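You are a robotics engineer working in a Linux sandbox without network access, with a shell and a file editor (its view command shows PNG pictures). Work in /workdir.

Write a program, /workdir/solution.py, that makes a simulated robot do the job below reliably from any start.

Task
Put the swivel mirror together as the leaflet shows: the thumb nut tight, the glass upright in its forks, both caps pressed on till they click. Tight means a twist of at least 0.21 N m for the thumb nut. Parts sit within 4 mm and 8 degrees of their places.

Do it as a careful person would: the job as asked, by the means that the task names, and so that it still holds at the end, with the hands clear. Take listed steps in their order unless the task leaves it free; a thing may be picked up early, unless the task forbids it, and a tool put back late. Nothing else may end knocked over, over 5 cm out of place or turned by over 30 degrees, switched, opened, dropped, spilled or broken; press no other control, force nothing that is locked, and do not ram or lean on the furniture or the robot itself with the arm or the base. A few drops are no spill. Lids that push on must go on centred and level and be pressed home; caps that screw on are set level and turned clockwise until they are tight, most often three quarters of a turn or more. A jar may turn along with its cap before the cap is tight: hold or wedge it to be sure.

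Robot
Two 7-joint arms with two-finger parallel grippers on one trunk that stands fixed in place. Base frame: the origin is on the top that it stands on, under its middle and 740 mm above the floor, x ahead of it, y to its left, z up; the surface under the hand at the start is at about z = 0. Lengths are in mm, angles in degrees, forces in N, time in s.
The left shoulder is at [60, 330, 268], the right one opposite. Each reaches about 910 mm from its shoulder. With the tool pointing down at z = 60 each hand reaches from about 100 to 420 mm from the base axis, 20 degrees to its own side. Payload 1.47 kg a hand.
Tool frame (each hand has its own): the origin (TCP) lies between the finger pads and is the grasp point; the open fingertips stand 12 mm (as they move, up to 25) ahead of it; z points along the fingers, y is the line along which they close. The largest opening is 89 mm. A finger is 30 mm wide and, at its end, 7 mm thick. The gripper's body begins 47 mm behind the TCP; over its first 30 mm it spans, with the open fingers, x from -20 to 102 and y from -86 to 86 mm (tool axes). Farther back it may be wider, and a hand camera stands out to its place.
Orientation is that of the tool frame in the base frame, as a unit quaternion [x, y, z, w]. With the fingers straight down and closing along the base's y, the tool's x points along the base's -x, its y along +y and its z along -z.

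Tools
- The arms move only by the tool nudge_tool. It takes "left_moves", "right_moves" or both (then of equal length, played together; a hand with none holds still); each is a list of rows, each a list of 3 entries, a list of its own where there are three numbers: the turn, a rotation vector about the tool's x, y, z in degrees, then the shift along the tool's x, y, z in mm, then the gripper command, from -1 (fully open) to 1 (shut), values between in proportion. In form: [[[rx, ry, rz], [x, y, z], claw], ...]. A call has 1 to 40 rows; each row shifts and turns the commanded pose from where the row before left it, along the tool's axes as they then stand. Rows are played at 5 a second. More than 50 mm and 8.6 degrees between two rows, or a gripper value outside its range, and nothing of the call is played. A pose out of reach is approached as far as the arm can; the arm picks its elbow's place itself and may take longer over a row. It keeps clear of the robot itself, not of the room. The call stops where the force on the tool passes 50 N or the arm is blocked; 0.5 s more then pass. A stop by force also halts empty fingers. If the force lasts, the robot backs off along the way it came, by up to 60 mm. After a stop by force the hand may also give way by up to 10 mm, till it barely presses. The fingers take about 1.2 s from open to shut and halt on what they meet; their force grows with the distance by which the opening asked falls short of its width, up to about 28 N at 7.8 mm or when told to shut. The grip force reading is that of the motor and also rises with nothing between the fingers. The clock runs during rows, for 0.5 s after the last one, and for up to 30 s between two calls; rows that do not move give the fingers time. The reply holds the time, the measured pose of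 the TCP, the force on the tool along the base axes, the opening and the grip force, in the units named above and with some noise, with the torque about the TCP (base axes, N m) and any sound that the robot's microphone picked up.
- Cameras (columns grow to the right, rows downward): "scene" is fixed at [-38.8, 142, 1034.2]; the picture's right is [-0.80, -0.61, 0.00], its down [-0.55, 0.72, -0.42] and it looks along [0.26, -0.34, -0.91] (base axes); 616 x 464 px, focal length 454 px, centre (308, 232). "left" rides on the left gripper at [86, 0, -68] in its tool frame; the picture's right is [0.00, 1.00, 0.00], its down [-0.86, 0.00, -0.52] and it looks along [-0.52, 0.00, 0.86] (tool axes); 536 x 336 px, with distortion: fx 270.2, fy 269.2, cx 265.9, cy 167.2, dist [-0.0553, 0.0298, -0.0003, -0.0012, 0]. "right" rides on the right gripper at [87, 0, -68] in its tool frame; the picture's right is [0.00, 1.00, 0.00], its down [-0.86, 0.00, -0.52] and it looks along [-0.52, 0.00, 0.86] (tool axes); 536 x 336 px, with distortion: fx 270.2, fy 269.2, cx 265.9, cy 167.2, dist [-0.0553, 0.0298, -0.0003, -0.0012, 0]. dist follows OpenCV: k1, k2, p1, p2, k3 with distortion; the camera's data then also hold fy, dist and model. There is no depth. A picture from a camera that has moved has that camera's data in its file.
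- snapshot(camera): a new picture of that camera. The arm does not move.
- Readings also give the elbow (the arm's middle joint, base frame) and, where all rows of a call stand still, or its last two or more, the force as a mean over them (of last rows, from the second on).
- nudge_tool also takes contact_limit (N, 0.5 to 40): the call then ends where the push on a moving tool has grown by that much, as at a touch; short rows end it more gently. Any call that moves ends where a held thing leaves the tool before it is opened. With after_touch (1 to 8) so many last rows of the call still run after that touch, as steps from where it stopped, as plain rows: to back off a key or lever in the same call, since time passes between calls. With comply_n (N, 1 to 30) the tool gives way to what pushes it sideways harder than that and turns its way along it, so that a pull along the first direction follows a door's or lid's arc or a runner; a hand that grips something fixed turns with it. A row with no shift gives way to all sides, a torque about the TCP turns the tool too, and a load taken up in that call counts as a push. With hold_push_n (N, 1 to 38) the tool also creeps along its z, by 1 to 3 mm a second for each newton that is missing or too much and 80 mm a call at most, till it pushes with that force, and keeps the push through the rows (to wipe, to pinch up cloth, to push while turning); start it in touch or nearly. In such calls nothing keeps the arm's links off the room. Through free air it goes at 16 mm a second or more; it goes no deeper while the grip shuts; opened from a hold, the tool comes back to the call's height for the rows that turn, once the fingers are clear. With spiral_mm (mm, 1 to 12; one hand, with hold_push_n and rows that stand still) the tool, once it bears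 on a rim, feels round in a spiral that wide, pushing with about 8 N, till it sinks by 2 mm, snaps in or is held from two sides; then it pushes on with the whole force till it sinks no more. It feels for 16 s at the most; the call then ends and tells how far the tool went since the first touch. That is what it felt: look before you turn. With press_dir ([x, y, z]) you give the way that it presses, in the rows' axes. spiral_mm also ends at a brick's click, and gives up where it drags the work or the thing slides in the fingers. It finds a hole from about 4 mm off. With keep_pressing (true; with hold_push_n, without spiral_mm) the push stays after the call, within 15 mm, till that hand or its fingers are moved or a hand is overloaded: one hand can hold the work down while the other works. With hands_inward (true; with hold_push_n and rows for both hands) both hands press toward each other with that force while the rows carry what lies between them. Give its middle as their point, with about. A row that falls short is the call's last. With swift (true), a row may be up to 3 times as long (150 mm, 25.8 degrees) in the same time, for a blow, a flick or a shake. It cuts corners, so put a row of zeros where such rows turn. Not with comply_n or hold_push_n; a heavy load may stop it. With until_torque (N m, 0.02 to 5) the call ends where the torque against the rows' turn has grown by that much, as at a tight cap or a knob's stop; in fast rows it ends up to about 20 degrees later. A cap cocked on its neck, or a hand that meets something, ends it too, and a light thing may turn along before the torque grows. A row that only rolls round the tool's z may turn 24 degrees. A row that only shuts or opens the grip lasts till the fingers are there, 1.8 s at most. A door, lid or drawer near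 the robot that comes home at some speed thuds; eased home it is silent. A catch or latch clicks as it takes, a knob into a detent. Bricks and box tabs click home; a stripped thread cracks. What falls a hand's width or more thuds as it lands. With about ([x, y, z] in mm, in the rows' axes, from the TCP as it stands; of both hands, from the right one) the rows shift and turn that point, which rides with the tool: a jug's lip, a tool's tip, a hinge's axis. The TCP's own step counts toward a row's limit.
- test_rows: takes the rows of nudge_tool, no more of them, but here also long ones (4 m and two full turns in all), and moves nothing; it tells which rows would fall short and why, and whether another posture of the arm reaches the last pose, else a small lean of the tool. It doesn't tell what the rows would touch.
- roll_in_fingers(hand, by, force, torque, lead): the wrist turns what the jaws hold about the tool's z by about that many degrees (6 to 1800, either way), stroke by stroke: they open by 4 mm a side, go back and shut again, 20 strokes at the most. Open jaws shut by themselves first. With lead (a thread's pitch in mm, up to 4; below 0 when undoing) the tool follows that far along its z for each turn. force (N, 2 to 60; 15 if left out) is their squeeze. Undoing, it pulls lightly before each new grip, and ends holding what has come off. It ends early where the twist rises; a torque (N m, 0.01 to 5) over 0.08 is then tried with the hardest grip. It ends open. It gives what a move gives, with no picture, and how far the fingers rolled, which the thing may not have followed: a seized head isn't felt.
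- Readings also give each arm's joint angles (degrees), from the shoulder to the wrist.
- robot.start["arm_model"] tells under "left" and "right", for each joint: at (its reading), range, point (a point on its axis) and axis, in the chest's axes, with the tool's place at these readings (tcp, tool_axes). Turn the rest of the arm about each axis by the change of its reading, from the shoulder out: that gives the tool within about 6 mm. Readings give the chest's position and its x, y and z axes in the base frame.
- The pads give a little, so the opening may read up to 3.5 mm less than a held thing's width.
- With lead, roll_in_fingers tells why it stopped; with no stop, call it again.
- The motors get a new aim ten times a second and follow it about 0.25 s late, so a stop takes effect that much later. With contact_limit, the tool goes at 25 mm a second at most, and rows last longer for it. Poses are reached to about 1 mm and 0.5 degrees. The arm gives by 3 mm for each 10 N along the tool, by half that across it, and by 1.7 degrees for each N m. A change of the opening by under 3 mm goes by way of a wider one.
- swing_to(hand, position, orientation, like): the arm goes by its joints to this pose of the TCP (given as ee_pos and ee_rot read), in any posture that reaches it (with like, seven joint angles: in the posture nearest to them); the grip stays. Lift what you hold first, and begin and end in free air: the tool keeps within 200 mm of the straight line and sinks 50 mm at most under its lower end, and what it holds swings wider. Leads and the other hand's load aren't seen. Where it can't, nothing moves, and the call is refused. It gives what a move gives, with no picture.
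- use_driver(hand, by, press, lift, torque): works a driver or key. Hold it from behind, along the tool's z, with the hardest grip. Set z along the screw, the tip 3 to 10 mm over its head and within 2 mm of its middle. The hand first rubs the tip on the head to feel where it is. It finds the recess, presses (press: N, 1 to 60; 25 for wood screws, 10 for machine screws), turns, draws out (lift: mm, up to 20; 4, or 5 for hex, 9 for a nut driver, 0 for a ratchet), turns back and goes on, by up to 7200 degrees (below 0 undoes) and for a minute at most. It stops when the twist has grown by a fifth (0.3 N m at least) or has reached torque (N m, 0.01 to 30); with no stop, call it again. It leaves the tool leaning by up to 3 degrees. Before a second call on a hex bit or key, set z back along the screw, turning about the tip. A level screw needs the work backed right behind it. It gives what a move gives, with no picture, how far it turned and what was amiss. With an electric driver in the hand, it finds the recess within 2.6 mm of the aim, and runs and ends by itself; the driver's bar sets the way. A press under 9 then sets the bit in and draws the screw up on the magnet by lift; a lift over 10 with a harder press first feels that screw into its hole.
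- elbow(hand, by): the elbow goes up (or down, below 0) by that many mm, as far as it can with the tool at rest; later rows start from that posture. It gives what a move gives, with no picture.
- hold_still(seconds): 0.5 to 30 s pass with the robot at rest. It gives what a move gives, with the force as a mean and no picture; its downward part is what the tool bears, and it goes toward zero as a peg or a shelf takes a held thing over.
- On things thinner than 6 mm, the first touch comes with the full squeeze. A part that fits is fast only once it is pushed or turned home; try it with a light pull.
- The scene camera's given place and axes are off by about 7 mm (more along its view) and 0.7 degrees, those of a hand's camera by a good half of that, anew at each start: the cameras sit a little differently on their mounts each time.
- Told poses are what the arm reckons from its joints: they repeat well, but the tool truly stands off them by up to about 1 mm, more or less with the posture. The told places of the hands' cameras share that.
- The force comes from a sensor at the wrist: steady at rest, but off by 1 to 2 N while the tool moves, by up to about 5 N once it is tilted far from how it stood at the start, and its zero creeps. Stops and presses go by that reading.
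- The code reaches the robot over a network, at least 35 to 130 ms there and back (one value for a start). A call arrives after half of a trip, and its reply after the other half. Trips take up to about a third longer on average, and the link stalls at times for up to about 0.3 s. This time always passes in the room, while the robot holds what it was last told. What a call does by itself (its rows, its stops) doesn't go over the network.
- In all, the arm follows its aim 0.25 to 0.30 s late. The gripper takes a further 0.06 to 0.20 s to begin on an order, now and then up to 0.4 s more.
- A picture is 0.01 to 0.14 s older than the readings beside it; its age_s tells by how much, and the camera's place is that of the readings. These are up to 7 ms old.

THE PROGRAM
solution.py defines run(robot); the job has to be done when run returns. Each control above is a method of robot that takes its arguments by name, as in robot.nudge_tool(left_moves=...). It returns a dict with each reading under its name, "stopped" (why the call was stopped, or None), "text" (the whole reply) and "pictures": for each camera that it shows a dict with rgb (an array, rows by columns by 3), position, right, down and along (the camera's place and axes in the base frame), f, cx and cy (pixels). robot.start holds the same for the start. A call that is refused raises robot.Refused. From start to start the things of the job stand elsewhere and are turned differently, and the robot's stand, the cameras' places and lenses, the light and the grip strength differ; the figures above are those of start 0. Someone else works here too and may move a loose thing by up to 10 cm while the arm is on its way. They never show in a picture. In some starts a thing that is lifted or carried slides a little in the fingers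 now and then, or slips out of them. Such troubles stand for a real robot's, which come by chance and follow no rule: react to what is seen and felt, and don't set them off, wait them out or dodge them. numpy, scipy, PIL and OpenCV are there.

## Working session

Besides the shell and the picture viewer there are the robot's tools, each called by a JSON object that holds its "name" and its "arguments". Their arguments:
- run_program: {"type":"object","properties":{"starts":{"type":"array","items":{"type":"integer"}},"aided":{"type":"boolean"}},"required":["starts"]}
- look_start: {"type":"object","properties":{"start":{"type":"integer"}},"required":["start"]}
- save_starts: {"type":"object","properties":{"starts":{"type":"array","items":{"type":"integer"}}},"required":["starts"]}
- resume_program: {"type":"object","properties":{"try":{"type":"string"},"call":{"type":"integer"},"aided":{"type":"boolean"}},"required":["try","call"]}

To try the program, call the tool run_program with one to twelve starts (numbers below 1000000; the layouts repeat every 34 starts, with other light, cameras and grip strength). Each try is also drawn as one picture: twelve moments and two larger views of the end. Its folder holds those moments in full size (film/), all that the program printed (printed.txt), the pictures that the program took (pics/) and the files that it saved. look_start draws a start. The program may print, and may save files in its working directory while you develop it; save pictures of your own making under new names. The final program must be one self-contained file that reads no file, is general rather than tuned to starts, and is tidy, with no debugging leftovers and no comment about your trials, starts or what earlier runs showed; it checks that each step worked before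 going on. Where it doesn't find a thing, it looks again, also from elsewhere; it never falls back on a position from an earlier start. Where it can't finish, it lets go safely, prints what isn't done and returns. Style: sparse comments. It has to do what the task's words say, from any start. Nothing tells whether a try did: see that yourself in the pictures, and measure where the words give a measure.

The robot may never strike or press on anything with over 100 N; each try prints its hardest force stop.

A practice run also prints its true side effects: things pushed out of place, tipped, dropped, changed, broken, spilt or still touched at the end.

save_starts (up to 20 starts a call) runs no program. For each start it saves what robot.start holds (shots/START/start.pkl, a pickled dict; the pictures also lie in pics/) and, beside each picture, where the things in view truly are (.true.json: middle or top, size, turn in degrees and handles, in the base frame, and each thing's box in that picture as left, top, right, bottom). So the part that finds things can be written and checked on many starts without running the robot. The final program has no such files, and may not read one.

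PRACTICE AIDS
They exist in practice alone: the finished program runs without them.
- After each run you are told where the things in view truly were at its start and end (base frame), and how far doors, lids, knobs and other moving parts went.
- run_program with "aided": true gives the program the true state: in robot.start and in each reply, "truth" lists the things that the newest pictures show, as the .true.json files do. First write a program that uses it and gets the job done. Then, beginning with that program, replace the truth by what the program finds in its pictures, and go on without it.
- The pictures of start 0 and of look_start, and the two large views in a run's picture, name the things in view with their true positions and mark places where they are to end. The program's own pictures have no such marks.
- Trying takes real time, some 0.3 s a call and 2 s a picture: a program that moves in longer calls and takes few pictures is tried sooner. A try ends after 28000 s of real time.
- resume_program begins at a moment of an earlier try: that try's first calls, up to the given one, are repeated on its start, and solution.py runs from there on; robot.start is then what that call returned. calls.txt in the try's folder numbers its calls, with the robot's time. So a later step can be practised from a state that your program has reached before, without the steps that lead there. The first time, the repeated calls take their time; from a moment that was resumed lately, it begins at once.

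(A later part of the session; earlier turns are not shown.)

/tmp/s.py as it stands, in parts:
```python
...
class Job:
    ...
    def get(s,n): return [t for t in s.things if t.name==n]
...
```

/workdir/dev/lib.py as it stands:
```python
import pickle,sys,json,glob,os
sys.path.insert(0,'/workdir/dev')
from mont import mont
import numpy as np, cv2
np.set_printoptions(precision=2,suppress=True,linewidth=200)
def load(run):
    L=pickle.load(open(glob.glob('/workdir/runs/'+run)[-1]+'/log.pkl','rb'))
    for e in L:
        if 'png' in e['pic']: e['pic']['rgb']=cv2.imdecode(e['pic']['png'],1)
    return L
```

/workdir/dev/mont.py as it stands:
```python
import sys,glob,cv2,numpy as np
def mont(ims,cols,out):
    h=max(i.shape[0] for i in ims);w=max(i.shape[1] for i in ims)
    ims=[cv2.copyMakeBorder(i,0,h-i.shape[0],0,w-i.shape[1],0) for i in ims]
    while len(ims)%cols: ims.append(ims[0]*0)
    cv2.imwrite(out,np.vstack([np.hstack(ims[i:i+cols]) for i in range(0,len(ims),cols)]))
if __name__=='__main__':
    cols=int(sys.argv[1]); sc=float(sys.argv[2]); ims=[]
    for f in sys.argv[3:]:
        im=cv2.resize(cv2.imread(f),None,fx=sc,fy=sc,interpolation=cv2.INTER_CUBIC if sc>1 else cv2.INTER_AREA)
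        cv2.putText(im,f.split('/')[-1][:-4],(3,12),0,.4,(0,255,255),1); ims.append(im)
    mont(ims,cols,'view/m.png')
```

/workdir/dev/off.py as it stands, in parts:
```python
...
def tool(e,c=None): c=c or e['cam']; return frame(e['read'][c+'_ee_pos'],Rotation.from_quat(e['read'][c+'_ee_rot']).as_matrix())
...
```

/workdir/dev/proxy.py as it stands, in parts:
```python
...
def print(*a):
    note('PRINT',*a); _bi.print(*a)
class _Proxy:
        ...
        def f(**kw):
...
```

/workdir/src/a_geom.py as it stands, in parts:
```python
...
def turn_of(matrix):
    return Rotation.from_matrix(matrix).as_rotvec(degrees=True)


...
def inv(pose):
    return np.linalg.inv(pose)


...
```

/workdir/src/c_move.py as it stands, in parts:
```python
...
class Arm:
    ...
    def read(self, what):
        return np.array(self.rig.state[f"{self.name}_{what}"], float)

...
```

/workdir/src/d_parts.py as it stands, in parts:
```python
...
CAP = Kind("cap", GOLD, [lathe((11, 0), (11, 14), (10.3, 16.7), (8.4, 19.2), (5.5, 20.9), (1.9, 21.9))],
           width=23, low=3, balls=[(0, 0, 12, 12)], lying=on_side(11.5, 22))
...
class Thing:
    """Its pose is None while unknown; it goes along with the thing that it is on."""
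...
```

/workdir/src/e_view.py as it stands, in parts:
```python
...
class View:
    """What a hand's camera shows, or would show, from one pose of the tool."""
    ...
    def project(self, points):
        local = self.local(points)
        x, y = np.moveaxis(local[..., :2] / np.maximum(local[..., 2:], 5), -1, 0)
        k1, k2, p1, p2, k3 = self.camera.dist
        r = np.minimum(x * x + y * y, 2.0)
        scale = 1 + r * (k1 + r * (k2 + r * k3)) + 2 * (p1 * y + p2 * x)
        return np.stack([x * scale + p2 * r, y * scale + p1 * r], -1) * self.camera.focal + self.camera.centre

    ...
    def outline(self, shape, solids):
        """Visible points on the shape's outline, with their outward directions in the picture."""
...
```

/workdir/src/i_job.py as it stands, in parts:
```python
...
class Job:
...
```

View /workdir/runs/014_start107/film.png

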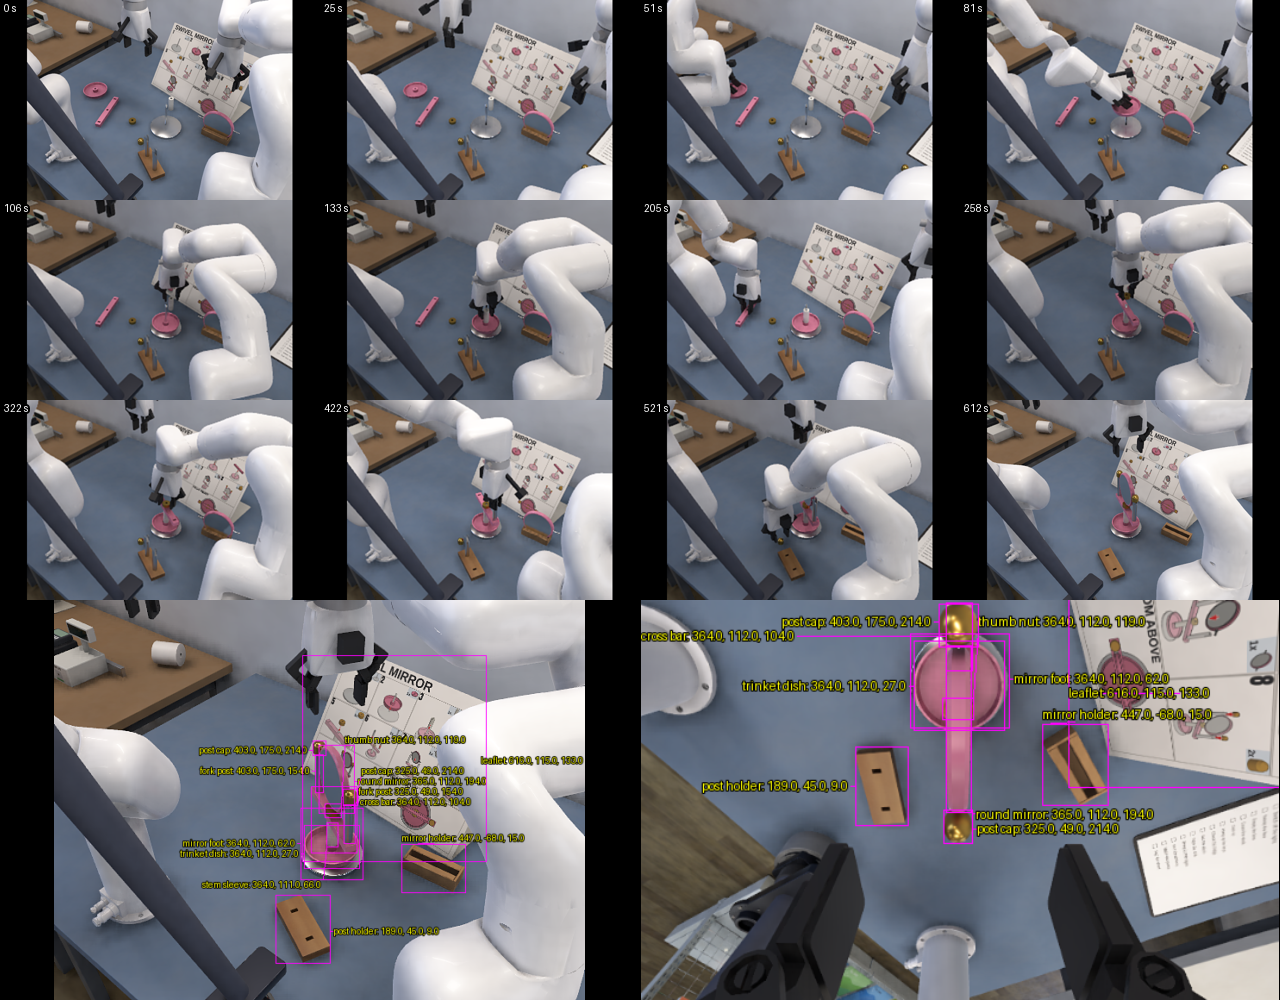

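```bash
cd /workdir && cat > dev/tr.sh <<'EOF'
#!/bin/bash
# usage: tr.sh RUN [width]
grep -v -e "hold_ " runs/$1/trace.txt | sed "s/\.0\([],]\)/\1/g; s/, /,/g; s/'//g; s/contact_limit/cl/; s/ T \[[^]]*,\([^],]*\)\]/ Tz \1/; s/  */ /g; s/nudge //; s/\[ /[/g; s/-0\. /0 /g; s/\. / /g; s/ (\(left\|right\) hand)//; s/\(op [0-9.]*\) [0-9.]*/\1/" | cut -c1-${2:-170}
EOF
for s in 102 103 106; do echo == $s; dev/tr.sh 014_start$s 330 2>/dev/null| tail -18 || bash dev/tr.sh 014_start$s 330 | tail -18; done; chmod +x dev/tr.sh; echo == 105;  dev/tr.sh 014_start105 | grep -v -e swing -e open_to | sed -n '10,45p'
```

```text
== 102
PLAN thumb nut right 3.26 tilt 0.00 seat [201.79 -138.61 119.69]
#156 262/511 r reach_for/open_to/stay [465.9,-221.3,329.6] F [0.4,-0.1,0.1] Tz 0 op 49.00 
PRINT the right arm has no clear way
PLAN thumb nut right 3.33 tilt 0.00 seat [201.79 -138.61 119.69]
#157 264/515 r reach_for/open_to/stay [465.9,-221.4,329.6] F [0.2,-0.1,0.1] Tz 0 op 49.00 
#158 265/517 swing l make_way/follow_route/swing dq 0 q [30,-36,0,111,0,104,0] [285.6,200.5,450.6] F [0.4,-0.1,0] Tz 0.02 op 33.70 
PRINT the right arm has no clear way
PLAN thumb nut right 3.42 tilt 0.00 seat [201.79 -138.61 119.69]
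#159 267/520 r reach_for/open_to/stay [465.9,-221.2,329.6] F [0.2,-0.2,-0.1] Tz 0 op 49.00 
#160 268/522 swing l make_way/follow_route/swing dq 2 q [43,-36,1,111,0,104,-1] [244.1,146,450.4] F [0.4,0.5,0] Tz 0.01 op 33.70 
PRINT the right arm has no clear way
PLAN thumb nut right 3.43 tilt 0.00 seat [201.79 -138.61 119.69]
#161 270/525 r reach_for/open_to/stay [465.9,-221.2,329.6] F [0.1,-0.2,0] Tz 0 op 49.00 
#162 272/526 swing l make_way/follow_route/swing dq 0 q [30,-36,0,111,0,104,0] [285.8,200.2,450.3] F [0.4,0.1,0.2] Tz 0.02 op 33.70 
PRINT the right arm has no clear way
#163 274/530 swing r withdraw/follow_route/swing dq 0 q [13,-10,2,101,0,89,0] [465.6,-221,389.6] F [0.3,-0.2,-0.3] Tz 0 op 49.00 
PRINT Not done: fit the thumb nut; tighten the thumb nut; fit the post; fit the post; fit the glass; fit the cap; fit the cap; set the glass upright
real 529.82
== 103
#75 111/226 swing r make_way/follow_route/swing dq 2 q [43,-36,1,111,1,104,-1] [243.6,-146.2,449.8] F [0.1,-0.2,0.1] Tz 0.01 op 88.80 
PRINT the left arm has no clear way
PLAN sleeve left 3.58 tilt 0.00 seat [468.45 -102.32 35.39]
#76 113/229 l reach_for/open_to/stay [466.7,-98.4,187.1] F [-0.2,-0.8,1] Tz 0.05 op 41.60 
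#77 114/231 swing r make_way/follow_route/swing dq 2 q [43,-36,1,111,1,104,-1] [243.6,-146.2,449.8] F [0,-0.3,0.1] Tz 0.01 op 88.80 
PRINT the left arm has no clear way
PLAN sleeve left 3.80 tilt 0.00 seat [468.45 -102.32 35.39]
#78 116/235 l reach_for/open_to/stay [466.7,-98.4,187.1] F [0,-0.2,1] Tz 0.01 op 41.60 
PRINT the left arm has no clear way
PLAN sleeve left 3.77 tilt 0.00 seat [468.45 -102.32 35.39]
#79 118/239 l reach_for/open_to/stay [466.7,-98.4,187.1] F [-0.1,-0.5,1.1] Tz 0.02 op 41.60 
PRINT the left arm has no clear way
PLAN sleeve left 3.85 tilt 0.00 seat [468.45 -102.32 35.39]
#80 120/243 l reach_for/open_to/stay [466.7,-98.4,187.1] F [-0.1,-0.6,1] Tz 0.04 op 41.60 
PRINT the left arm has no clear way
#81 122/246 swing l withdraw/follow_route/swing dq 1 q [-32,14,78,130,-4,7,-15] [466.6,-98.2,247] F [-0.3,-0.7,0.7] Tz 0.05 op 41.60 
PRINT Not done: fit the sleeve; fit the cross bar; fit the thumb nut; tighten the thumb nut; fit the post; fit the post; fit the glass; fit the cap; fit the cap; set the glass upright
real 246.31
== 106
PLAN thumb nut left 3.11 tilt 0.00 seat [314.59 -275.36 119.78]
#172 280/552 l reach_for/open_to/stay [-123.5,146.2,449.5] F [0.2,0.2,-0.2] Tz -0.01 op 48.50 
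#173 280/553 swing r make_way/follow_route/swing dq 2 q [58,-36,1,111,1,104,-1] [189.5,-104.6,450.3] F [-0.5,0.1,0] Tz 0.03 op 40.00 
PRINT the left arm has no clear way
PLAN thumb nut left 3.11 tilt 0.00 seat [314.59 -275.36 119.78]
#174 282/556 l reach_for/open_to/stay [-123.5,146.2,449.5] F [0.1,0.2,0] Tz 0 op 48.50 
#175 283/557 swing r make_way/follow_route/swing dq 2 q [58,-36,1,111,1,104,-1] [189.5,-104.6,450.3] F [-0.1,0.1,0.1] Tz 0.03 op 40.00 
PRINT the left arm has no clear way
PLAN thumb nut left 3.16 tilt 0.00 seat [314.59 -275.36 119.78]
#176 284/560 l reach_for/open_to/stay [-123.5,146.2,449.5] F [0.2,0.2,-0.1] Tz -0.01 op 48.50 
#177 285/561 swing r make_way/follow_route/swing dq 2 q [58,-36,1,111,1,104,-1] [189.5,-104.6,450.3] F [-0.4,0.2,0] Tz 0.03 op 40.00 
PRINT the left arm has no clear way
PLAN thumb nut left 3.16 tilt 0.00 seat [314.59 -275.36 119.78]
#178 287/563 l reach_for/open_to/stay [-123.5,146.2,449.5] F [0.2,0.2,0] Tz -0.01 op 48.50 
#179 288/564 swing r make_way/follow_route/swing dq 2 q [58,-36,1,111,1,104,-1] [189.5,-104.6,450.3] F [-0.4,-0.1,-0.2] Tz 0.04 op 40.00 
PRINT the left arm has no clear way
PRINT Not done: fit the thumb nut; tighten the thumb nut; fit the post; fit the post; fit the glass; fit the cap; fit the cap; set the glass upright
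real 565.08
== 105
#27 SNAP 8 left persist/survey/look
found glass holder 1.57 [390.68 -466.73 0 ] 90.58
found post holder 0.83 [202.57 -353.76 0 ] 92.74
found dish 0.82 [309.74 -4.66 0 ] 114.36
found cross bar 0.54 [218.65 255.87 0 ] 104.96
found glass holder 1.69 [394.53 -471.21 0 ] 91.32
found dish 0.92 [311.4 0.58 0 ] 75.08
found post holder 0.92 [202.31 -357.34 0 ] 95.49
found cross bar 0.76 [227.07 252.16 0 ] 104.28
found thumb nut 0.95 [457.1 64.69 0 ] 140.71
found cap 0.92 [256.79 -252.42 0 ] 93.67
found foot 0.87 [421 -252.52 0 ] -159.86
found leaflet 0.85 [672.35 -207.97 0 ] -92.50
found cap 0.84 [299.87 -463.35 0 ] 75.41
found sleeve 0.79 [185.21 -13.03 0 ] 48.54
DONE find the parts
PLAN dish left 5.12 tilt 42.00 seat [421 -252.52 18 ]
#33 SNAP 9 left fit/pick/reach_for/look
 fit dish q 0.41 at [318.45 2.11 0.3 ] 75.08 moved [7.54 0.96 0.08] [0 0 -0.] bare 0.00
#34 54/89 l pick/reach_for/line {cl: 5} [316,6.5,59.8] F [0.5,0.1,-0.4] Tz -0.03 op 43.90 
#36 SNAP 10 left fit/pick/reach_for/look
 fit dish q 0.37 at [316.81 2.31 -0.76] 75.08 moved [-1.64 0.2 -1.06] [0 0 -0.] bare 0.00
PRINT the dish is not where it was
#38 58/95 l back_out/rise/line [316,6.6,94.4] F [0.4,0.2,-0.2] Tz -0.05 op 43.90 
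#41 SNAP 11 right locate/seek/peer/look
found dish 0.87 [311.38 -5.85 0 ] 54.95
#44 SNAP 12 right locate/seek/peer/look
found dish 0.87 [313.07 -4.16 0 ] 54.95
 fit dish q 0.91 at [311.65 -3.44 0.58] 54.95 moved [-1.42 0.71 0.58] [0 0 0.] bare 0.00
PLAN dish left 5.00 tilt 42.00 seat [421 -252.52 18 ]
#48 SNAP 13 left fit/pick/reach_for/look
 fit dish q 0.28 at [317.51 3.08 0.31] 54.95 moved [5.86 6.53 -0.27] [0 0 0.] bare 0.00
PRINT the dish is not where it was
#51 SNAP 14 right locate/seek/peer/look
found dish 0.84 [314.85 -4.55 0 ] -160.89
#58 SNAP 15 right locate/seek/peer/look
```

```bash
cd /workdir && cat > dev/rep.py <<'EOF'
# offline replay helpers
from lib import *
import time
QUIET=[False]
def note(*a):
    if not QUIET[0]: print(*[f'{x:.2f}' if isinstance(x,float) else x for x in a])
def keep(*a): pass
exec(''.join(open(f).read() for f in sorted(glob.glob('/workdir/src/[a-i]_*.py'))))
NAMES={'mirror foot':'foot','trinket dish':'dish','stem sleeve':'sleeve','fork post':'post','round mirror':'glass','post cap':'cap','mirror holder':'glass holder'}
class R:
    class Refused(Exception): pass
class Rep:
    def __init__(s,run):
        s.L=[None]+load(run); r=R(); r.start=pickle.load(open(glob.glob('/workdir/runs/'+run)[-1]+'/start.pkl','rb')); s.j=Job(r); s.tb=s.j.table; s.rig=s.j.rig; s.eyes=s.j.eyes; s.arms={a.name:a for a in s.rig.arms}
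    def at(s,i,cal=True):
        """restore the state at snapshot i; returns its view"""
        e=s.L[i]; st=e['st']; s.rig.state=e['read']; a=s.arms[e['cam']]
        for t,(on,local,lost) in zip(s.tb.things,st['things']): t.on=None if on is None else s.tb.things[on]; t.local=local; t.lost=lost
        for x in s.rig.arms: x.load=None; x.aimed=x.pose
        if cal:
            for x in s.rig.arms:
                k=[f for f in s.L[1:i+1] if f['cam']==x.name][-1:]; k=[f for f in k if f['st']['tcol'] is not None and not np.allclose(f['st']['mount'],f['st']['told'])] or [f for f in s.L[9:] if f['cam']==x.name][:1]
                if k: c=s.eyes.cameras[x]; c.mount=k[0]['st']['mount']; c.table=k[0]['st']['tcol']
        return s.view(i)
    def view(s,i):
        e=s.L[i]; st=e['st']; a=s.arms[e['cam']]; old=s.rig.state; s.rig.state=e['read']
        a.load=None if st['load'] is None else s.tb.things[st['load']]; a.load_pose=st['load_pose']
        v=s.eyes.view(a,st['tool'],e['pic']['rgb']); v.e=e; v.arm=a; s.rig.state=old; return v
    def truth(s,i,name): return [t for t in s.L[i]['truth'] or [] if NAMES.get(t['name'],t['name'])==name]
def draw(v,things,solids=(),sc=2,crop=None):
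    im=cv2.resize(v.rgb[:,:,::-1],None,fx=sc,fy=sc,interpolation=cv2.INTER_CUBIC); P=[]
    so=list(solids)+[s for t in things for s in t.solids]
    for t in things:
        if t.pose is None: continue
        for sh in t.shapes:
            p,n=v.outline(sh,so)
            for u in v.project(p): cv2.circle(im,tuple(((u+.5)*sc-.5).round().astype(int)),1 if sc>2 else 0,(0,255,0),-1); P.append(u)
    if crop and P:
        c=((np.min(P,0)+np.max(P,0))/2*sc).astype(int); c=np.clip(c,crop//2,np.array(im.shape[1::-1])-crop//2); im=im[c[1]-crop//2:c[1]+crop//2,c[0]-crop//2:c[0]+crop//2]
    return im
def dm(c): d=inv(c.told)@c.mount; return np.r_[d[:3,3],turn_of(d[:3,:3])]
EOF
cat > dev/t9.py <<'EOF'
from rep import *
r=Rep('014_start105'); r.at(9)
for c in r.eyes.cameras.values(): print(dm(c))
mont([draw(r.view(i),r.tb.things,sc=1) for i in range(1,10)],3,'view/m.png')
r=Rep('014_start107')
for i in range(1,len(r.L)):
    t=r.truth(i,'glass')
    if t and t[0]['centre'][2]>100: print(i,r.L[i]['tag'],r.L[i]['read']['time'],t[0]['centre'],t[0]['tilt'],[(p['centre'],p['tilt']) for p in r.truth(i,'post')])
r=Rep('014_start104')
for i in range(1,len(r.L)):
    t=r.truth(i,'glass')
    if t and t[0]['centre'][2]>100: print(i,r.L[i]['tag'],r.L[i]['read']['time'],t[0]['centre'],t[0]['tilt'],[(p['centre'],p['tilt']) for p in r.truth(i,'post')],[(p['centre'],p['tilt']) for p in r.truth(i,'cap') if p['centre'][2]>100])
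EOF
python3 dev/t9.py
```

```text
[-2.55  1.46  0.92  0.9   1.49  0.41]
[-0.58  1.71 -4.44 -0.39 -0.18 -0.09]
62 #308 fit/pick 487.3 [447.0, -67.0, 124.0] 1 [([403.0, 175.0, 154.0], 0), ([325.0, 49.0, 154.0], 0)]
63 #313 deliver/measure_seat 492.5 [364.0, 111.0, 242.0] 0 [([403.0, 175.0, 154.0], 0), ([325.0, 49.0, 154.0], 0)]
64 #323 deliver/confirm 506.4 [365.0, 112.0, 194.0] 1 [([403.0, 175.0, 154.0], 0), ([325.0, 49.0, 154.0], 0)]
65 #330 pick/reach_for 518.6 [365.0, 112.0, 194.0] 1 [([403.0, 175.0, 154.0], 0), ([325.0, 49.0, 154.0], 0)]
66 #333 pick/reach_for 522.1 [365.0, 112.0, 194.0] 1 [([403.0, 175.0, 154.0], 0), ([325.0, 49.0, 154.0], 0)]
67 #337 fit/pick 526.5 [365.0, 112.0, 194.0] 1 [([403.0, 175.0, 154.0], 0), ([325.0, 49.0, 154.0], 0)]
68 #340 fit/pick 529.8 [365.0, 112.0, 194.0] 1 [([403.0, 175.0, 154.0], 0), ([325.0, 49.0, 154.0], 0)]
69 #346 deliver/measure_seat 537.6 [365.0, 112.0, 194.0] 1 [([403.0, 175.0, 154.0], 0), ([325.0, 49.0, 154.0], 0)]
70 #355 deliver/confirm 548.6 [364.0, 112.0, 194.0] 9 [([403.0, 175.0, 154.0], 0), ([325.0, 49.0, 154.0], 0)]
71 #360 pick/reach_for 554.6 [364.0, 112.0, 194.0] 9 [([403.0, 175.0, 154.0], 0), ([325.0, 49.0, 154.0], 0)]
72 #363 pick/reach_for 558.0 [364.0, 112.0, 194.0] 9 [([403.0, 175.0, 154.0], 0), ([325.0, 49.0, 154.0], 0)]
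73 #367 fit/pick 562.5 [364.0, 112.0, 194.0] 9 [([403.0, 175.0, 154.0], 0), ([325.0, 49.0, 154.0], 0)]
74 #370 fit/pick 565.7 [364.0, 112.0, 194.0] 9 [([403.0, 175.0, 154.0], 0), ([325.0, 49.0, 154.0], 0)]
75 #376 deliver/measure_seat 575.3 [364.0, 112.0, 194.0] 9 [([403.0, 175.0, 154.0], 0), ([325.0, 49.0, 154.0], 0)]
76 #385 deliver/confirm 587.0 [364.0, 112.0, 194.0] 9 [([403.0, 175.0, 154.0], 0), ([325.0, 49.0, 154.0], 0)]
77 #389 straighten/glass_tilt 591.2 [364.0, 112.0, 194.0] 9 [([403.0, 175.0, 154.0], 0), ([325.0, 49.0, 154.0], 0)]
78 #404 straighten/glass_tilt 610.4 [365.0, 112.0, 194.0] 0 [([403.0, 175.0, 154.0], 0), ([325.0, 49.0, 154.0], 0)]
64 #442 fit/pick 615.3 [482.0, -64.0, 127.0] 1 [([419.0, 196.0, 154.0], 0), ([483.0, 62.0, 154.0], 0)] []
65 #447 deliver/measure_seat 621.7 [453.0, 129.0, 245.0] 1 [([419.0, 196.0, 154.0], 0), ([483.0, 62.0, 154.0], 0)] []
66 #457 deliver/confirm 636.3 [452.0, 129.0, 194.0] 1 [([420.0, 196.0, 154.0], 0), ([483.0, 62.0, 154.0], 0)] []
67 #465 pick/reach_for 647.1 [452.0, 129.0, 194.0] 1 [([420.0, 196.0, 154.0], 0), ([483.0, 62.0, 154.0], 0)] []
68 #468 pick/reach_for 650.5 [452.0, 129.0, 194.0] 1 [([420.0, 196.0, 154.0], 0), ([483.0, 62.0, 154.0], 0)] []
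69 #472 fit/pick 655.0 [452.0, 129.0, 194.0] 1 [([420.0, 196.0, 154.0], 0), ([483.0, 62.0, 154.0], 0)] []
70 #475 fit/pick 658.2 [452.0, 129.0, 194.0] 1 [([420.0, 196.0, 154.0], 0), ([483.0, 62.0, 154.0], 0)] []
71 #481 deliver/measure_seat 664.1 [452.0, 129.0, 194.0] 1 [([420.0, 196.0, 154.0], 0), ([483.0, 62.0, 154.0], 0)] [([483.0, 66.0, 251.0], 0)]
72 #599 deliver/measure_seat 780.5 [452.0, 129.0, 194.0] 9 [([419.0, 196.0, 154.0], 0), ([483.0, 62.0, 154.0], 0)] [([487.0, 57.0, 250.0], 0)]
73 #719 deliver/measure_seat 899.1 [452.0, 129.0, 194.0] 10 [([419.0, 196.0, 154.0], 0), ([483.0, 62.0, 154.0], 0)] [([484.0, 64.0, 250.0], 0)]
74 #839 deliver/measure_seat 1018.8 [452.0, 129.0, 194.0] 10 [([419.0, 196.0, 154.0], 0), ([483.0, 62.0, 154.0], 0)] [([489.0, 56.0, 251.0], 0)]
75 #957 deliver/measure_seat 1141.4 [452.0, 129.0, 194.0] 9 [([419.0, 196.0, 154.0], 0), ([483.0, 62.0, 154.0], 0)] [([484.0, 66.0, 251.0], 0)]
76 #1068 deliver/confirm 1256.8 [452.0, 128.0, 194.0] 9 [([419.0, 196.0, 154.0], 0), ([483.0, 62.0, 154.0], 0)] [([483.0, 62.0, 214.0], 0)]
```

View /workdir/view/m.png

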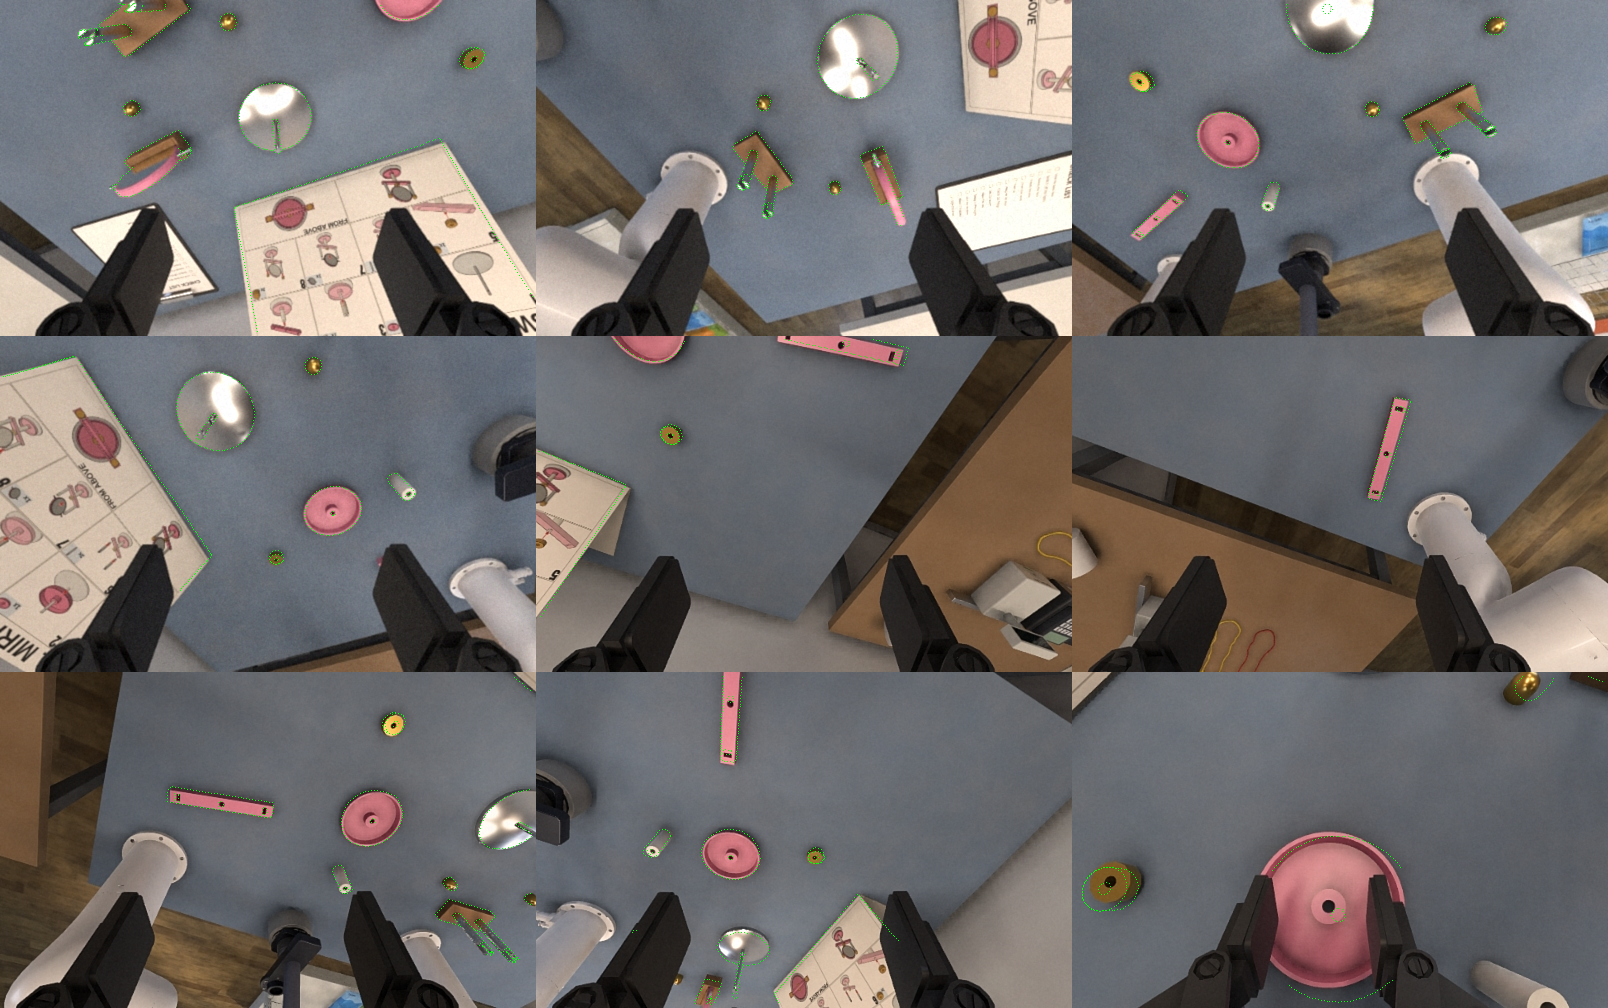

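```bash
cd /workdir && dev/tr.sh 014_start104 150 | awk '/PLAN thumb/,/DONE fit the thumb/' | grep -v -e swing -e open_to -e SNAP -e reach_for | head -50; dev/tr.sh 014_start104 150 | grep -e twist -e "nut ends"; dev/tr.sh 014_start104 150 | awk '/PLAN cap/,/DONE fit the cap/' | grep -v -e swing -e open_to -e SNAP -e reach_for -e "ease/" -e "peck/rise" -e "lower/rise" | awk '/lowered/{printf "%s", $0; next} {print}' | sed 's/lowered //g' | cut -c1-600
```

```text
PLAN thumb nut left 2.93 tilt 0.00 seat [452.72 133.69 116.54]
 fit thumb nut q 0.95 at [322.23 146.79 -1.43] -157.00 moved [4.12 -0.83 -1.43] [0 0 -0.] bare 0.00
 fit thumb nut q 0.94 at [321.85 147.36 -3.08] -157.00 moved [-0.39 0.57 -1.65] [0 0 0.] bare 0.00
 gauge thumb nut q 0.31 shift [0.68 0 -0.16] -0.43
 gauge thumb nut q 0.28 shift [0.68 0 0 ] -0.00
#149 228/493 l back_out/rise/line [321.6,147.1,88.1] F [0,-0.2,-0.8] Tz 0 op 29.70 
 gauge thumb nut q 0.31 shift [1.74 0 -1.63] 2.50
 gauge thumb nut q 0.32 shift [-0.08 0 0 ] -0.00
 gauge thumb nut q 0.36 shift [0.68 0 -0.82] -0.11
 gauge thumb nut q 0.32 shift [-0.02 0 0 ] -0.00
 seat seen 0.98
 fit foot q 0.89 at [452.87 133.76 -3.54] 170.65 moved [0.15 0.06 -0.08] [0 0 0.04] bare 0.00
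 goal [452.87 133.76 116.46] tcp [452.55 134.31 144.94]
#157 237/511 l deliver/start_nut/wind_back [451.9,134.5,178.7] F [-0.3,-0.2,-0.9] Tz 0 op 29.70 
#158 238/513 l peck/ease/line {cl: 6} [452.9,133.2,164] F [0,-0.3,-0.6] Tz 0.01 op 29.70 
#159 239/514 l peck/ease/line {cl: 6} [453.7,133.6,159] F [0.1,-0.3,-0.7] Tz 0.01 op 29.70 
#160 240/516 l peck/ease/line {cl: 6} [453.8,133.4,154.9] F [0,-0.4,-0.6] Tz 0.01 op 29.70 
#161 240/517 l peck/ease/line {cl: 6} [452.7,133.2,151.9] F [0.2,-0.4,-0.5] Tz 0 op 29.70 
#162 242/521 l lower/rise/line {cl: 3} [453.1,133.2,149.5] F [0.1,-0.2,0.5] Tz 0.01 op 29.70 STOP row 5: touch
 lowered [-0.23 -0.09 4.56]
#163 243/523 l peck/rise/line [452.7,133.2,155.6] F [0,-0.2,-0.7] Tz 0 op 29.70 
#164 244/525 l peck/ease/line {cl: 6} [452.7,133.5,163.6] F [-0.1,-0.1,-0.7] Tz 0.01 op 29.70 
#165 245/526 l peck/ease/line {cl: 6} [452.7,134.3,159.2] F [-0.1,-0.1,-0.6] Tz 0.01 op 29.70 
#166 246/528 l peck/ease/line {cl: 6} [452.6,134.5,154.2] F [0,-0.1,-0.7] Tz 0 op 29.70 
#167 246/530 l peck/ease/line {cl: 6} [452.7,133.3,153.1] F [-0.2,-0.2,-0.7] Tz 0 op 29.70 
#168 248/534 l lower/rise/line {cl: 3} [453.1,133.3,149.4] F [-0.3,-0.3,0.4] Tz 0.02 op 29.70 STOP row 6: touch
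 lowered [-0.23 0.01 4.46]
#169 249/536 l peck/rise/line [452.5,133.4,155.4] F [0,-0.3,-0.6] Tz 0.01 op 29.70 
#170 250/538 l peck/ease/line {cl: 6} [451.7,133,163.9] F [-0.1,-0.1,-0.8] Tz 0 op 29.70 
#171 251/540 l peck/ease/line {cl: 6} [452.3,132.9,158.7] F [-0.4,-0.3,-0.9] Tz 0.01 op 29.70 
#172 252/542 l peck/ease/line {cl: 6} [452.3,133.2,155.2] F [0.1,-0.2,-0.5] Tz 0 op 29.70 
#173 253/543 l peck/ease/line {cl: 6} [452.4,133.2,152.2] F [0.1,-0.3,-0.7] Tz 0.01 op 29.70 
#174 254/547 l lower/rise/line {cl: 3} [453,133.2,149.5] F [0,-0.2,0.4] Tz 0 op 29.70 STOP row 5: touch
 lowered [-0.34 -0.28 4.56]
#175 255/549 l peck/rise/line [452.7,133.5,154.9] F [-0.1,-0.2,-0.8] Tz 0 op 29.70 
#176 256/551 l peck/ease/line {cl: 6} [453.3,132.5,164.1] F [0,-0.2,-0.7] Tz 0 op 29.70 
#177 257/553 l peck/ease/line {cl: 6} [453.4,132.3,158.5] F [0,-0.2,-0.7] Tz 0.01 op 29.70 
#178 258/554 l peck/ease/line {cl: 6} [452.3,132.8,154.8] F [0,-0.1,-0.6] Tz 0 op 29.70 
#179 259/557 l peck/ease/line {cl: 6} [453.3,132.1,151.9] F [0,-0.1,-0.8] Tz 0.01 op 29.70 
#180 261/560 l lower/rise/line {cl: 3} [453.8,132,149.6] F [0,-0.1,0.4] Tz 0 op 29.70 STOP row 6: touch
 lowered [0.42 -1.27 4.66]
#181 262/562 l peck/rise/line [453.5,132.2,155.4] F [-0.1,-0.1,-0.7] Tz 0 op 29.70 
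#182 263/564 l peck/ease/line {cl: 6} [453.5,133.1,164.3] F [-0.1,-0.1,-0.7] Tz 0 op 29.70 
#183 264/565 l peck/ease/line {cl: 6} [454.1,131.7,157.9] F [-0.1,-0.1,-0.6] Tz 0.02 op 29.70 
#184 264/566 l peck/ease/line {cl: 6} [454,133.5,155.5] F [-0.2,-0.1,-0.6] Tz 0 op 29.70 
#185 265/568 l peck/ease/line {cl: 6} [453.9,132.7,152.1] F [-0.1,-0.3,-0.6] Tz 0 op 29.70 
#186 267/572 l lower/rise/line {cl: 3} [454.4,132.3,149.6] F [0.1,-0.1,0.5] Tz 0.01 op 29.70 STOP row 6: touch
 lowered [1.02 -0.97 4.66]
#187 268/574 l peck/rise/line [453.7,132.6,155.3] F [0.1,-0.1,-0.7] Tz -0.01 op 29.70 
#188 269/577 l peck/ease/line {cl: 6} [453.7,134,163.7] F [0,-0.3,-0.7] Tz 0 op 29.70 
#355 492/1078 r twist/push/stay {hold_push_n: 8,press_dir: ..} [450.3,132,140.4] F [-3.5,-4.5,8.6] Tz -0.01 op 29.20 
#356 499/1101 r persist/tighten/twist {hold_push_n: 8,until_torque: 0.37} [450.2,131.5,139.4] F [-0.6,0.4,0.4] Tz -0.15 op 27.50 STOP row 21: the torq
 nut ends at 108.83
PLAN cap left 4.41 tilt 0.00 seat [484.62 62.56 199.02]
 fit cap q 0.86 at [299.85 -323.82 -0.51] 104.18 moved [3.97 -3.46 -0.51] [0 0 0.] bare 0.00
 fit cap q 0.86 at [300 -323.55 -1.49] 104.18 moved [0.15 0.27 -0.98] [0 0 0.] bare 0.00
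 gauge cap q 0.37 shift [-2.46 0 4.23] -1.06
 gauge cap q 0.49 shift [0.56 0 0 ] -0.00
#473 657/1400 l back_out/rise/line [299.6,-323.3,86.7] F [0,-0.3,-0.4] Tz 0 op 22.70 
 gauge cap q 0.42 shift [-1.44 0 2.69] -0.46
 gauge cap q 0.22 shift [-0.27 0 0 ] 0.00
 gauge cap q 0.45 shift [-1.81 0 3.27] -0.63
 gauge cap q 0.35 shift [1.12 0 0 ] -0.00
 seat seen 1.00
 fit foot q 0.74 at [452.54 129.85 -4.69] 168.24 moved [-0.13 -0.19 -0.7 ] [0 0 0.19] bare 0.15
 fit post q 0.87 at [484.42 62.31 92.32] 114.83 moved [-0.29 -0.17 0.01] [0.35 0.47 -0.68] bare 0.32
 goal [485.3 61.65 198.31] tcp [484.56 63.24 226.11]
 [0.09 -0.09 11.69] [0.76 -1.21 11.7 ] [0.78 -0.31 11.68] [0.91 0.64 11.8 ] [0.18 1.29 12 ] [-0.62 -0.61 11.68] [-0.86 -1.24 11.8 ] [1.28 -1.91 11.7 ] [1.46 -1.33 11.99] [2.89 -0.11 11.7 ] [1.55 1.04 11.6 ] [1.26 1.97 11.7 ] [0.45 1.83 11.8 ] [-0.69 1.24 11.59] [-0.87 1.22 11.88] [-1.39 0.04 11.69] [-1.29 -0.26 11.59] [-0.49 -1.76 11.69] [0.35 -1.53 12 ]PRINT the cap didnt click
#596 775/1671 l back_out/rise/line [484.2,62.2,266.4] F [-0.1,-0.2,-0.6] Tz 0.01 op 22.70 
 gauge cap q 0.36 shift [-0.91 0 0.45] 0.08
 gauge cap q 0.41 shift [-0.74 0 0 ] 0.00
 seat seen 1.00
 fit foot q 0.42 at [452.35 130.95 -4.82] 167.80 moved [-0.19 1.09 -0.13] [0 0 -0.44] bare 0.01
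 fit post q 0.39 at [485.78 60.73 92.17] 114.41 moved [2.06 -2.43 -0.02] [0.17 -0.6 0.02] bare 0.00
 goal [485.53 59.75 198.17] tcp [485.95 58.83 225.96]
 [0.47 -0.21 11.74] [-0.12 0.49 11.74] [-0.32 -0.11 11.94] [0.08 -0.41 11.74] [0.25 -1.06 12.04] [1.26 -0.13 12.04] [0.66 0.61 12.03] [0.12 2.2 11.84] [-1.07 0.32 11.94] [-1.72 0.35 11.74] [-1.29 -0.96 12.03] [-0.69 -0.6 11.84] [-0.09 -2.1 11.84] [1.57 -2.53 12.04] [2.06 -1.23 12.04] [2.24 -0.02 12.05] [2.07 0.53 11.84] [1.75 1.35 12.04] [0.09 1.45 12.04]PRINT the cap didnt click
#714 892/1966 l back_out/rise/line [485.8,60.4,265.3] F [0.1,-0.4,-0.5] Tz 0.01 op 22.70 
 gauge cap q 0.50 shift [-2.26 0 3.54] -0.90
 gauge cap q 0.30 shift [0.63 0 0 ] 0.00
 seat seen 1.00
 fit foot q 0.69 at [452.32 130.79 -4.37] 168.50 moved [-0.02 -0.16 0.45] [0 0 0.7] bare 0.33
 fit post q 0.80 at [485.09 62.28 92.64] 115.97 moved [-1.52 1.3 0.02] [0.05 0.63 0.86] bare 0.33
 goal [486.03 61.21 198.63] tcp [485.31 62.69 226.42]
 [0.46 -0.31 11.28] [1.06 -0.81 11.28] [0.86 -0.41 11.48] [1.22 0.27 11.18] [0.1 0.46 11.57] [-0.74 -0.37 11.38] [0.18 -1.38 11.37] [1.56 -2.07 11.48] [2.13 -1.11 11.27] [1.86 0.03 11.38] [2.36 0.43 11.28] [0.8 1.06 11.57] [0.81 1.44 11.18] [-0.43 1.51 11.27] [-1.72 0.62 11.27] [-0.97 0.09 11.29] [-1.23 -0.99 11.17] [-0.67 -1.57 11.29] [0.72 -2.12 11.47]PRINT the cap didnt click
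#834 1011/2249 l back_out/rise/line [485.4,60.9,265.2] F [-0.1,-0.5,-0.4] Tz 0.01 op 22.70 
 gauge cap q 0.38 shift [-0.87 0 0.54] 0.03
 gauge cap q 0.32 shift [-0.54 0 0 ] -0.00
 seat seen 1.00
 fit foot q 0.44 at [450.88 131.78 -3.9 ] 169.49 moved [-1.44 1 0.47] [0 0 0.99] bare 0.02
 fit post q 0.35 at [484.31 62.7 93.1 ] 117.76 moved [-0.52 -1.15 -0.01] [-0.16 0.23 0.8 ] bare 0.04
 goal [485.71 61.97 199.09] tcp [486.23 60.99 226.88]
 [0.45 -1.14 10.72] [0.45 0.46 10.72] [-0.57 -0.12 10.92] [0.1 -0.41 10.83] [1.15 -1.14 10.72] [1.59 0.6 10.82] [1.05 0.66 10.82] [-0.15 0.96 10.82] [-1.19 0.93 11.22] [-0.85 0.26 10.82] [-1.35 -1.14 10.82] [-0.14 -1.17 11.02] [-0.5 -1.51 10.93] [1 -1.71 10.83] [1.89 -0.5 10.82] [2.4 -0.31 10.73] [1.3 1.39 10.63] [1.33 0.98 10.72] [0.65 1.46 10.82]PRINT the cap didnt click
#954 1136/2557 l back_out/rise/line [486.5,62.6,265.3] F [0,-0.6,-0.3] Tz 0.01 op 22.70 
 gauge cap q 0.44 shift [-1.5 0 2.58] -0.55
 gauge cap q 0.35 shift [0.57 0 0 ] -0.00
 seat seen 1.00
 fit foot q 0.72 at [451.97 130.38 -3.57] 169.26 moved [1.08 -1.4 0.33] [0 0 -0.23] bare 0.21
 fit post q 0.86 at [484.85 61.74 93.44] 117.31 moved [-0.27 0.57 0 ] [0.15 0.06 -0.22] bare 0.27
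 goal [486.36 60.72 199.42] tcp [485.59 62.2 227.21]
 [0.76 0.17 10.49] [-0.01 -1 10.38] [0.41 -0.8 10.59] [0.5 0.26 10.58] [-0.62 0.37 10.49] [-0.41 -0.72 10.39] [0.02 -1.07 10.69] [0.79 -1.32 10.29] [1.69 -0.72 10.59] [1.79 -0.82 10.49] [1.38 0.27 10.39] [1.94 1.71 10.68] [1.14 1.31 10.48] [-0.13 1.26 10.39] [-1.16 1.11 10.48] [-1.49 -1.1 10.49] [-0.39 -0.5 10.59] [-0.83 -2.84 1.78]#1066 1256/2857 l back_out/rise/line [484.3,59.6,265.5] F [0.1,-0.6,-0.5] Tz 0 op 34.80 
 fit foot q 0.66 at [451.93 130.19 -3.07] 169.33 moved [-0.04 -0.2 0.5 ] [0 0 0.07] bare 0.18
 fit cap q 0.86 at [486.3 60.64 200.68] 117.37 moved [-0.1 0.09 0.76] [0 -0.09 0 ] bare 0.00
DONE fit the cap
PLAN cap left 4.42 tilt 0.00 seat [419.12 195.77 199.93]
PRINT the left arm has no clear way
PLAN cap left 4.47 tilt 0.00 seat [419.12 195.77 199.93]
PRINT the left arm has no clear way
PLAN cap left 4.49 tilt 0.00 seat [419.12 195.77 199.93]
PRINT the left arm has no clear way
PLAN cap left 4.52 tilt 0.00 seat [419.12 195.77 199.93]
PRINT the left arm has no clear way
PLAN cap left 4.54 tilt 0.00 seat [419.12 195.77 199.93]
PRINT the left arm has no clear way
PLAN cap left 4.57 tilt 0.00 seat [419.12 195.77 199.93]
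PRINT the left arm has no clear way
PRINT Not done: fit the cap; set the glass upright
real 2890.18
```

```bash
cd /workdir && cat > dev/t9.py <<'EOF'
from rep import *
r=Rep('014_start104'); ims=[]
for i in (69,70,71,72,73,75):
    v=r.at(i); a=v.arm; b=View(v.camera,v.tool,v.opening,v.rgb)
    ims.append(draw(b,[Thing(CAP,local=v.tool@a.load_pose)],sc=4,crop=480))
print([dm(c) for c in r.eyes.cameras.values()])
mont(ims,3,'view/m.png')
EOF
python3 dev/t9.py
```

```text
[array([ 0.92,  0.17,  3.08, -0.67,  0.25, -0.24]), array([-2.09, -1.84,  8.21, -0.47, -0.02,  0.23])]
```

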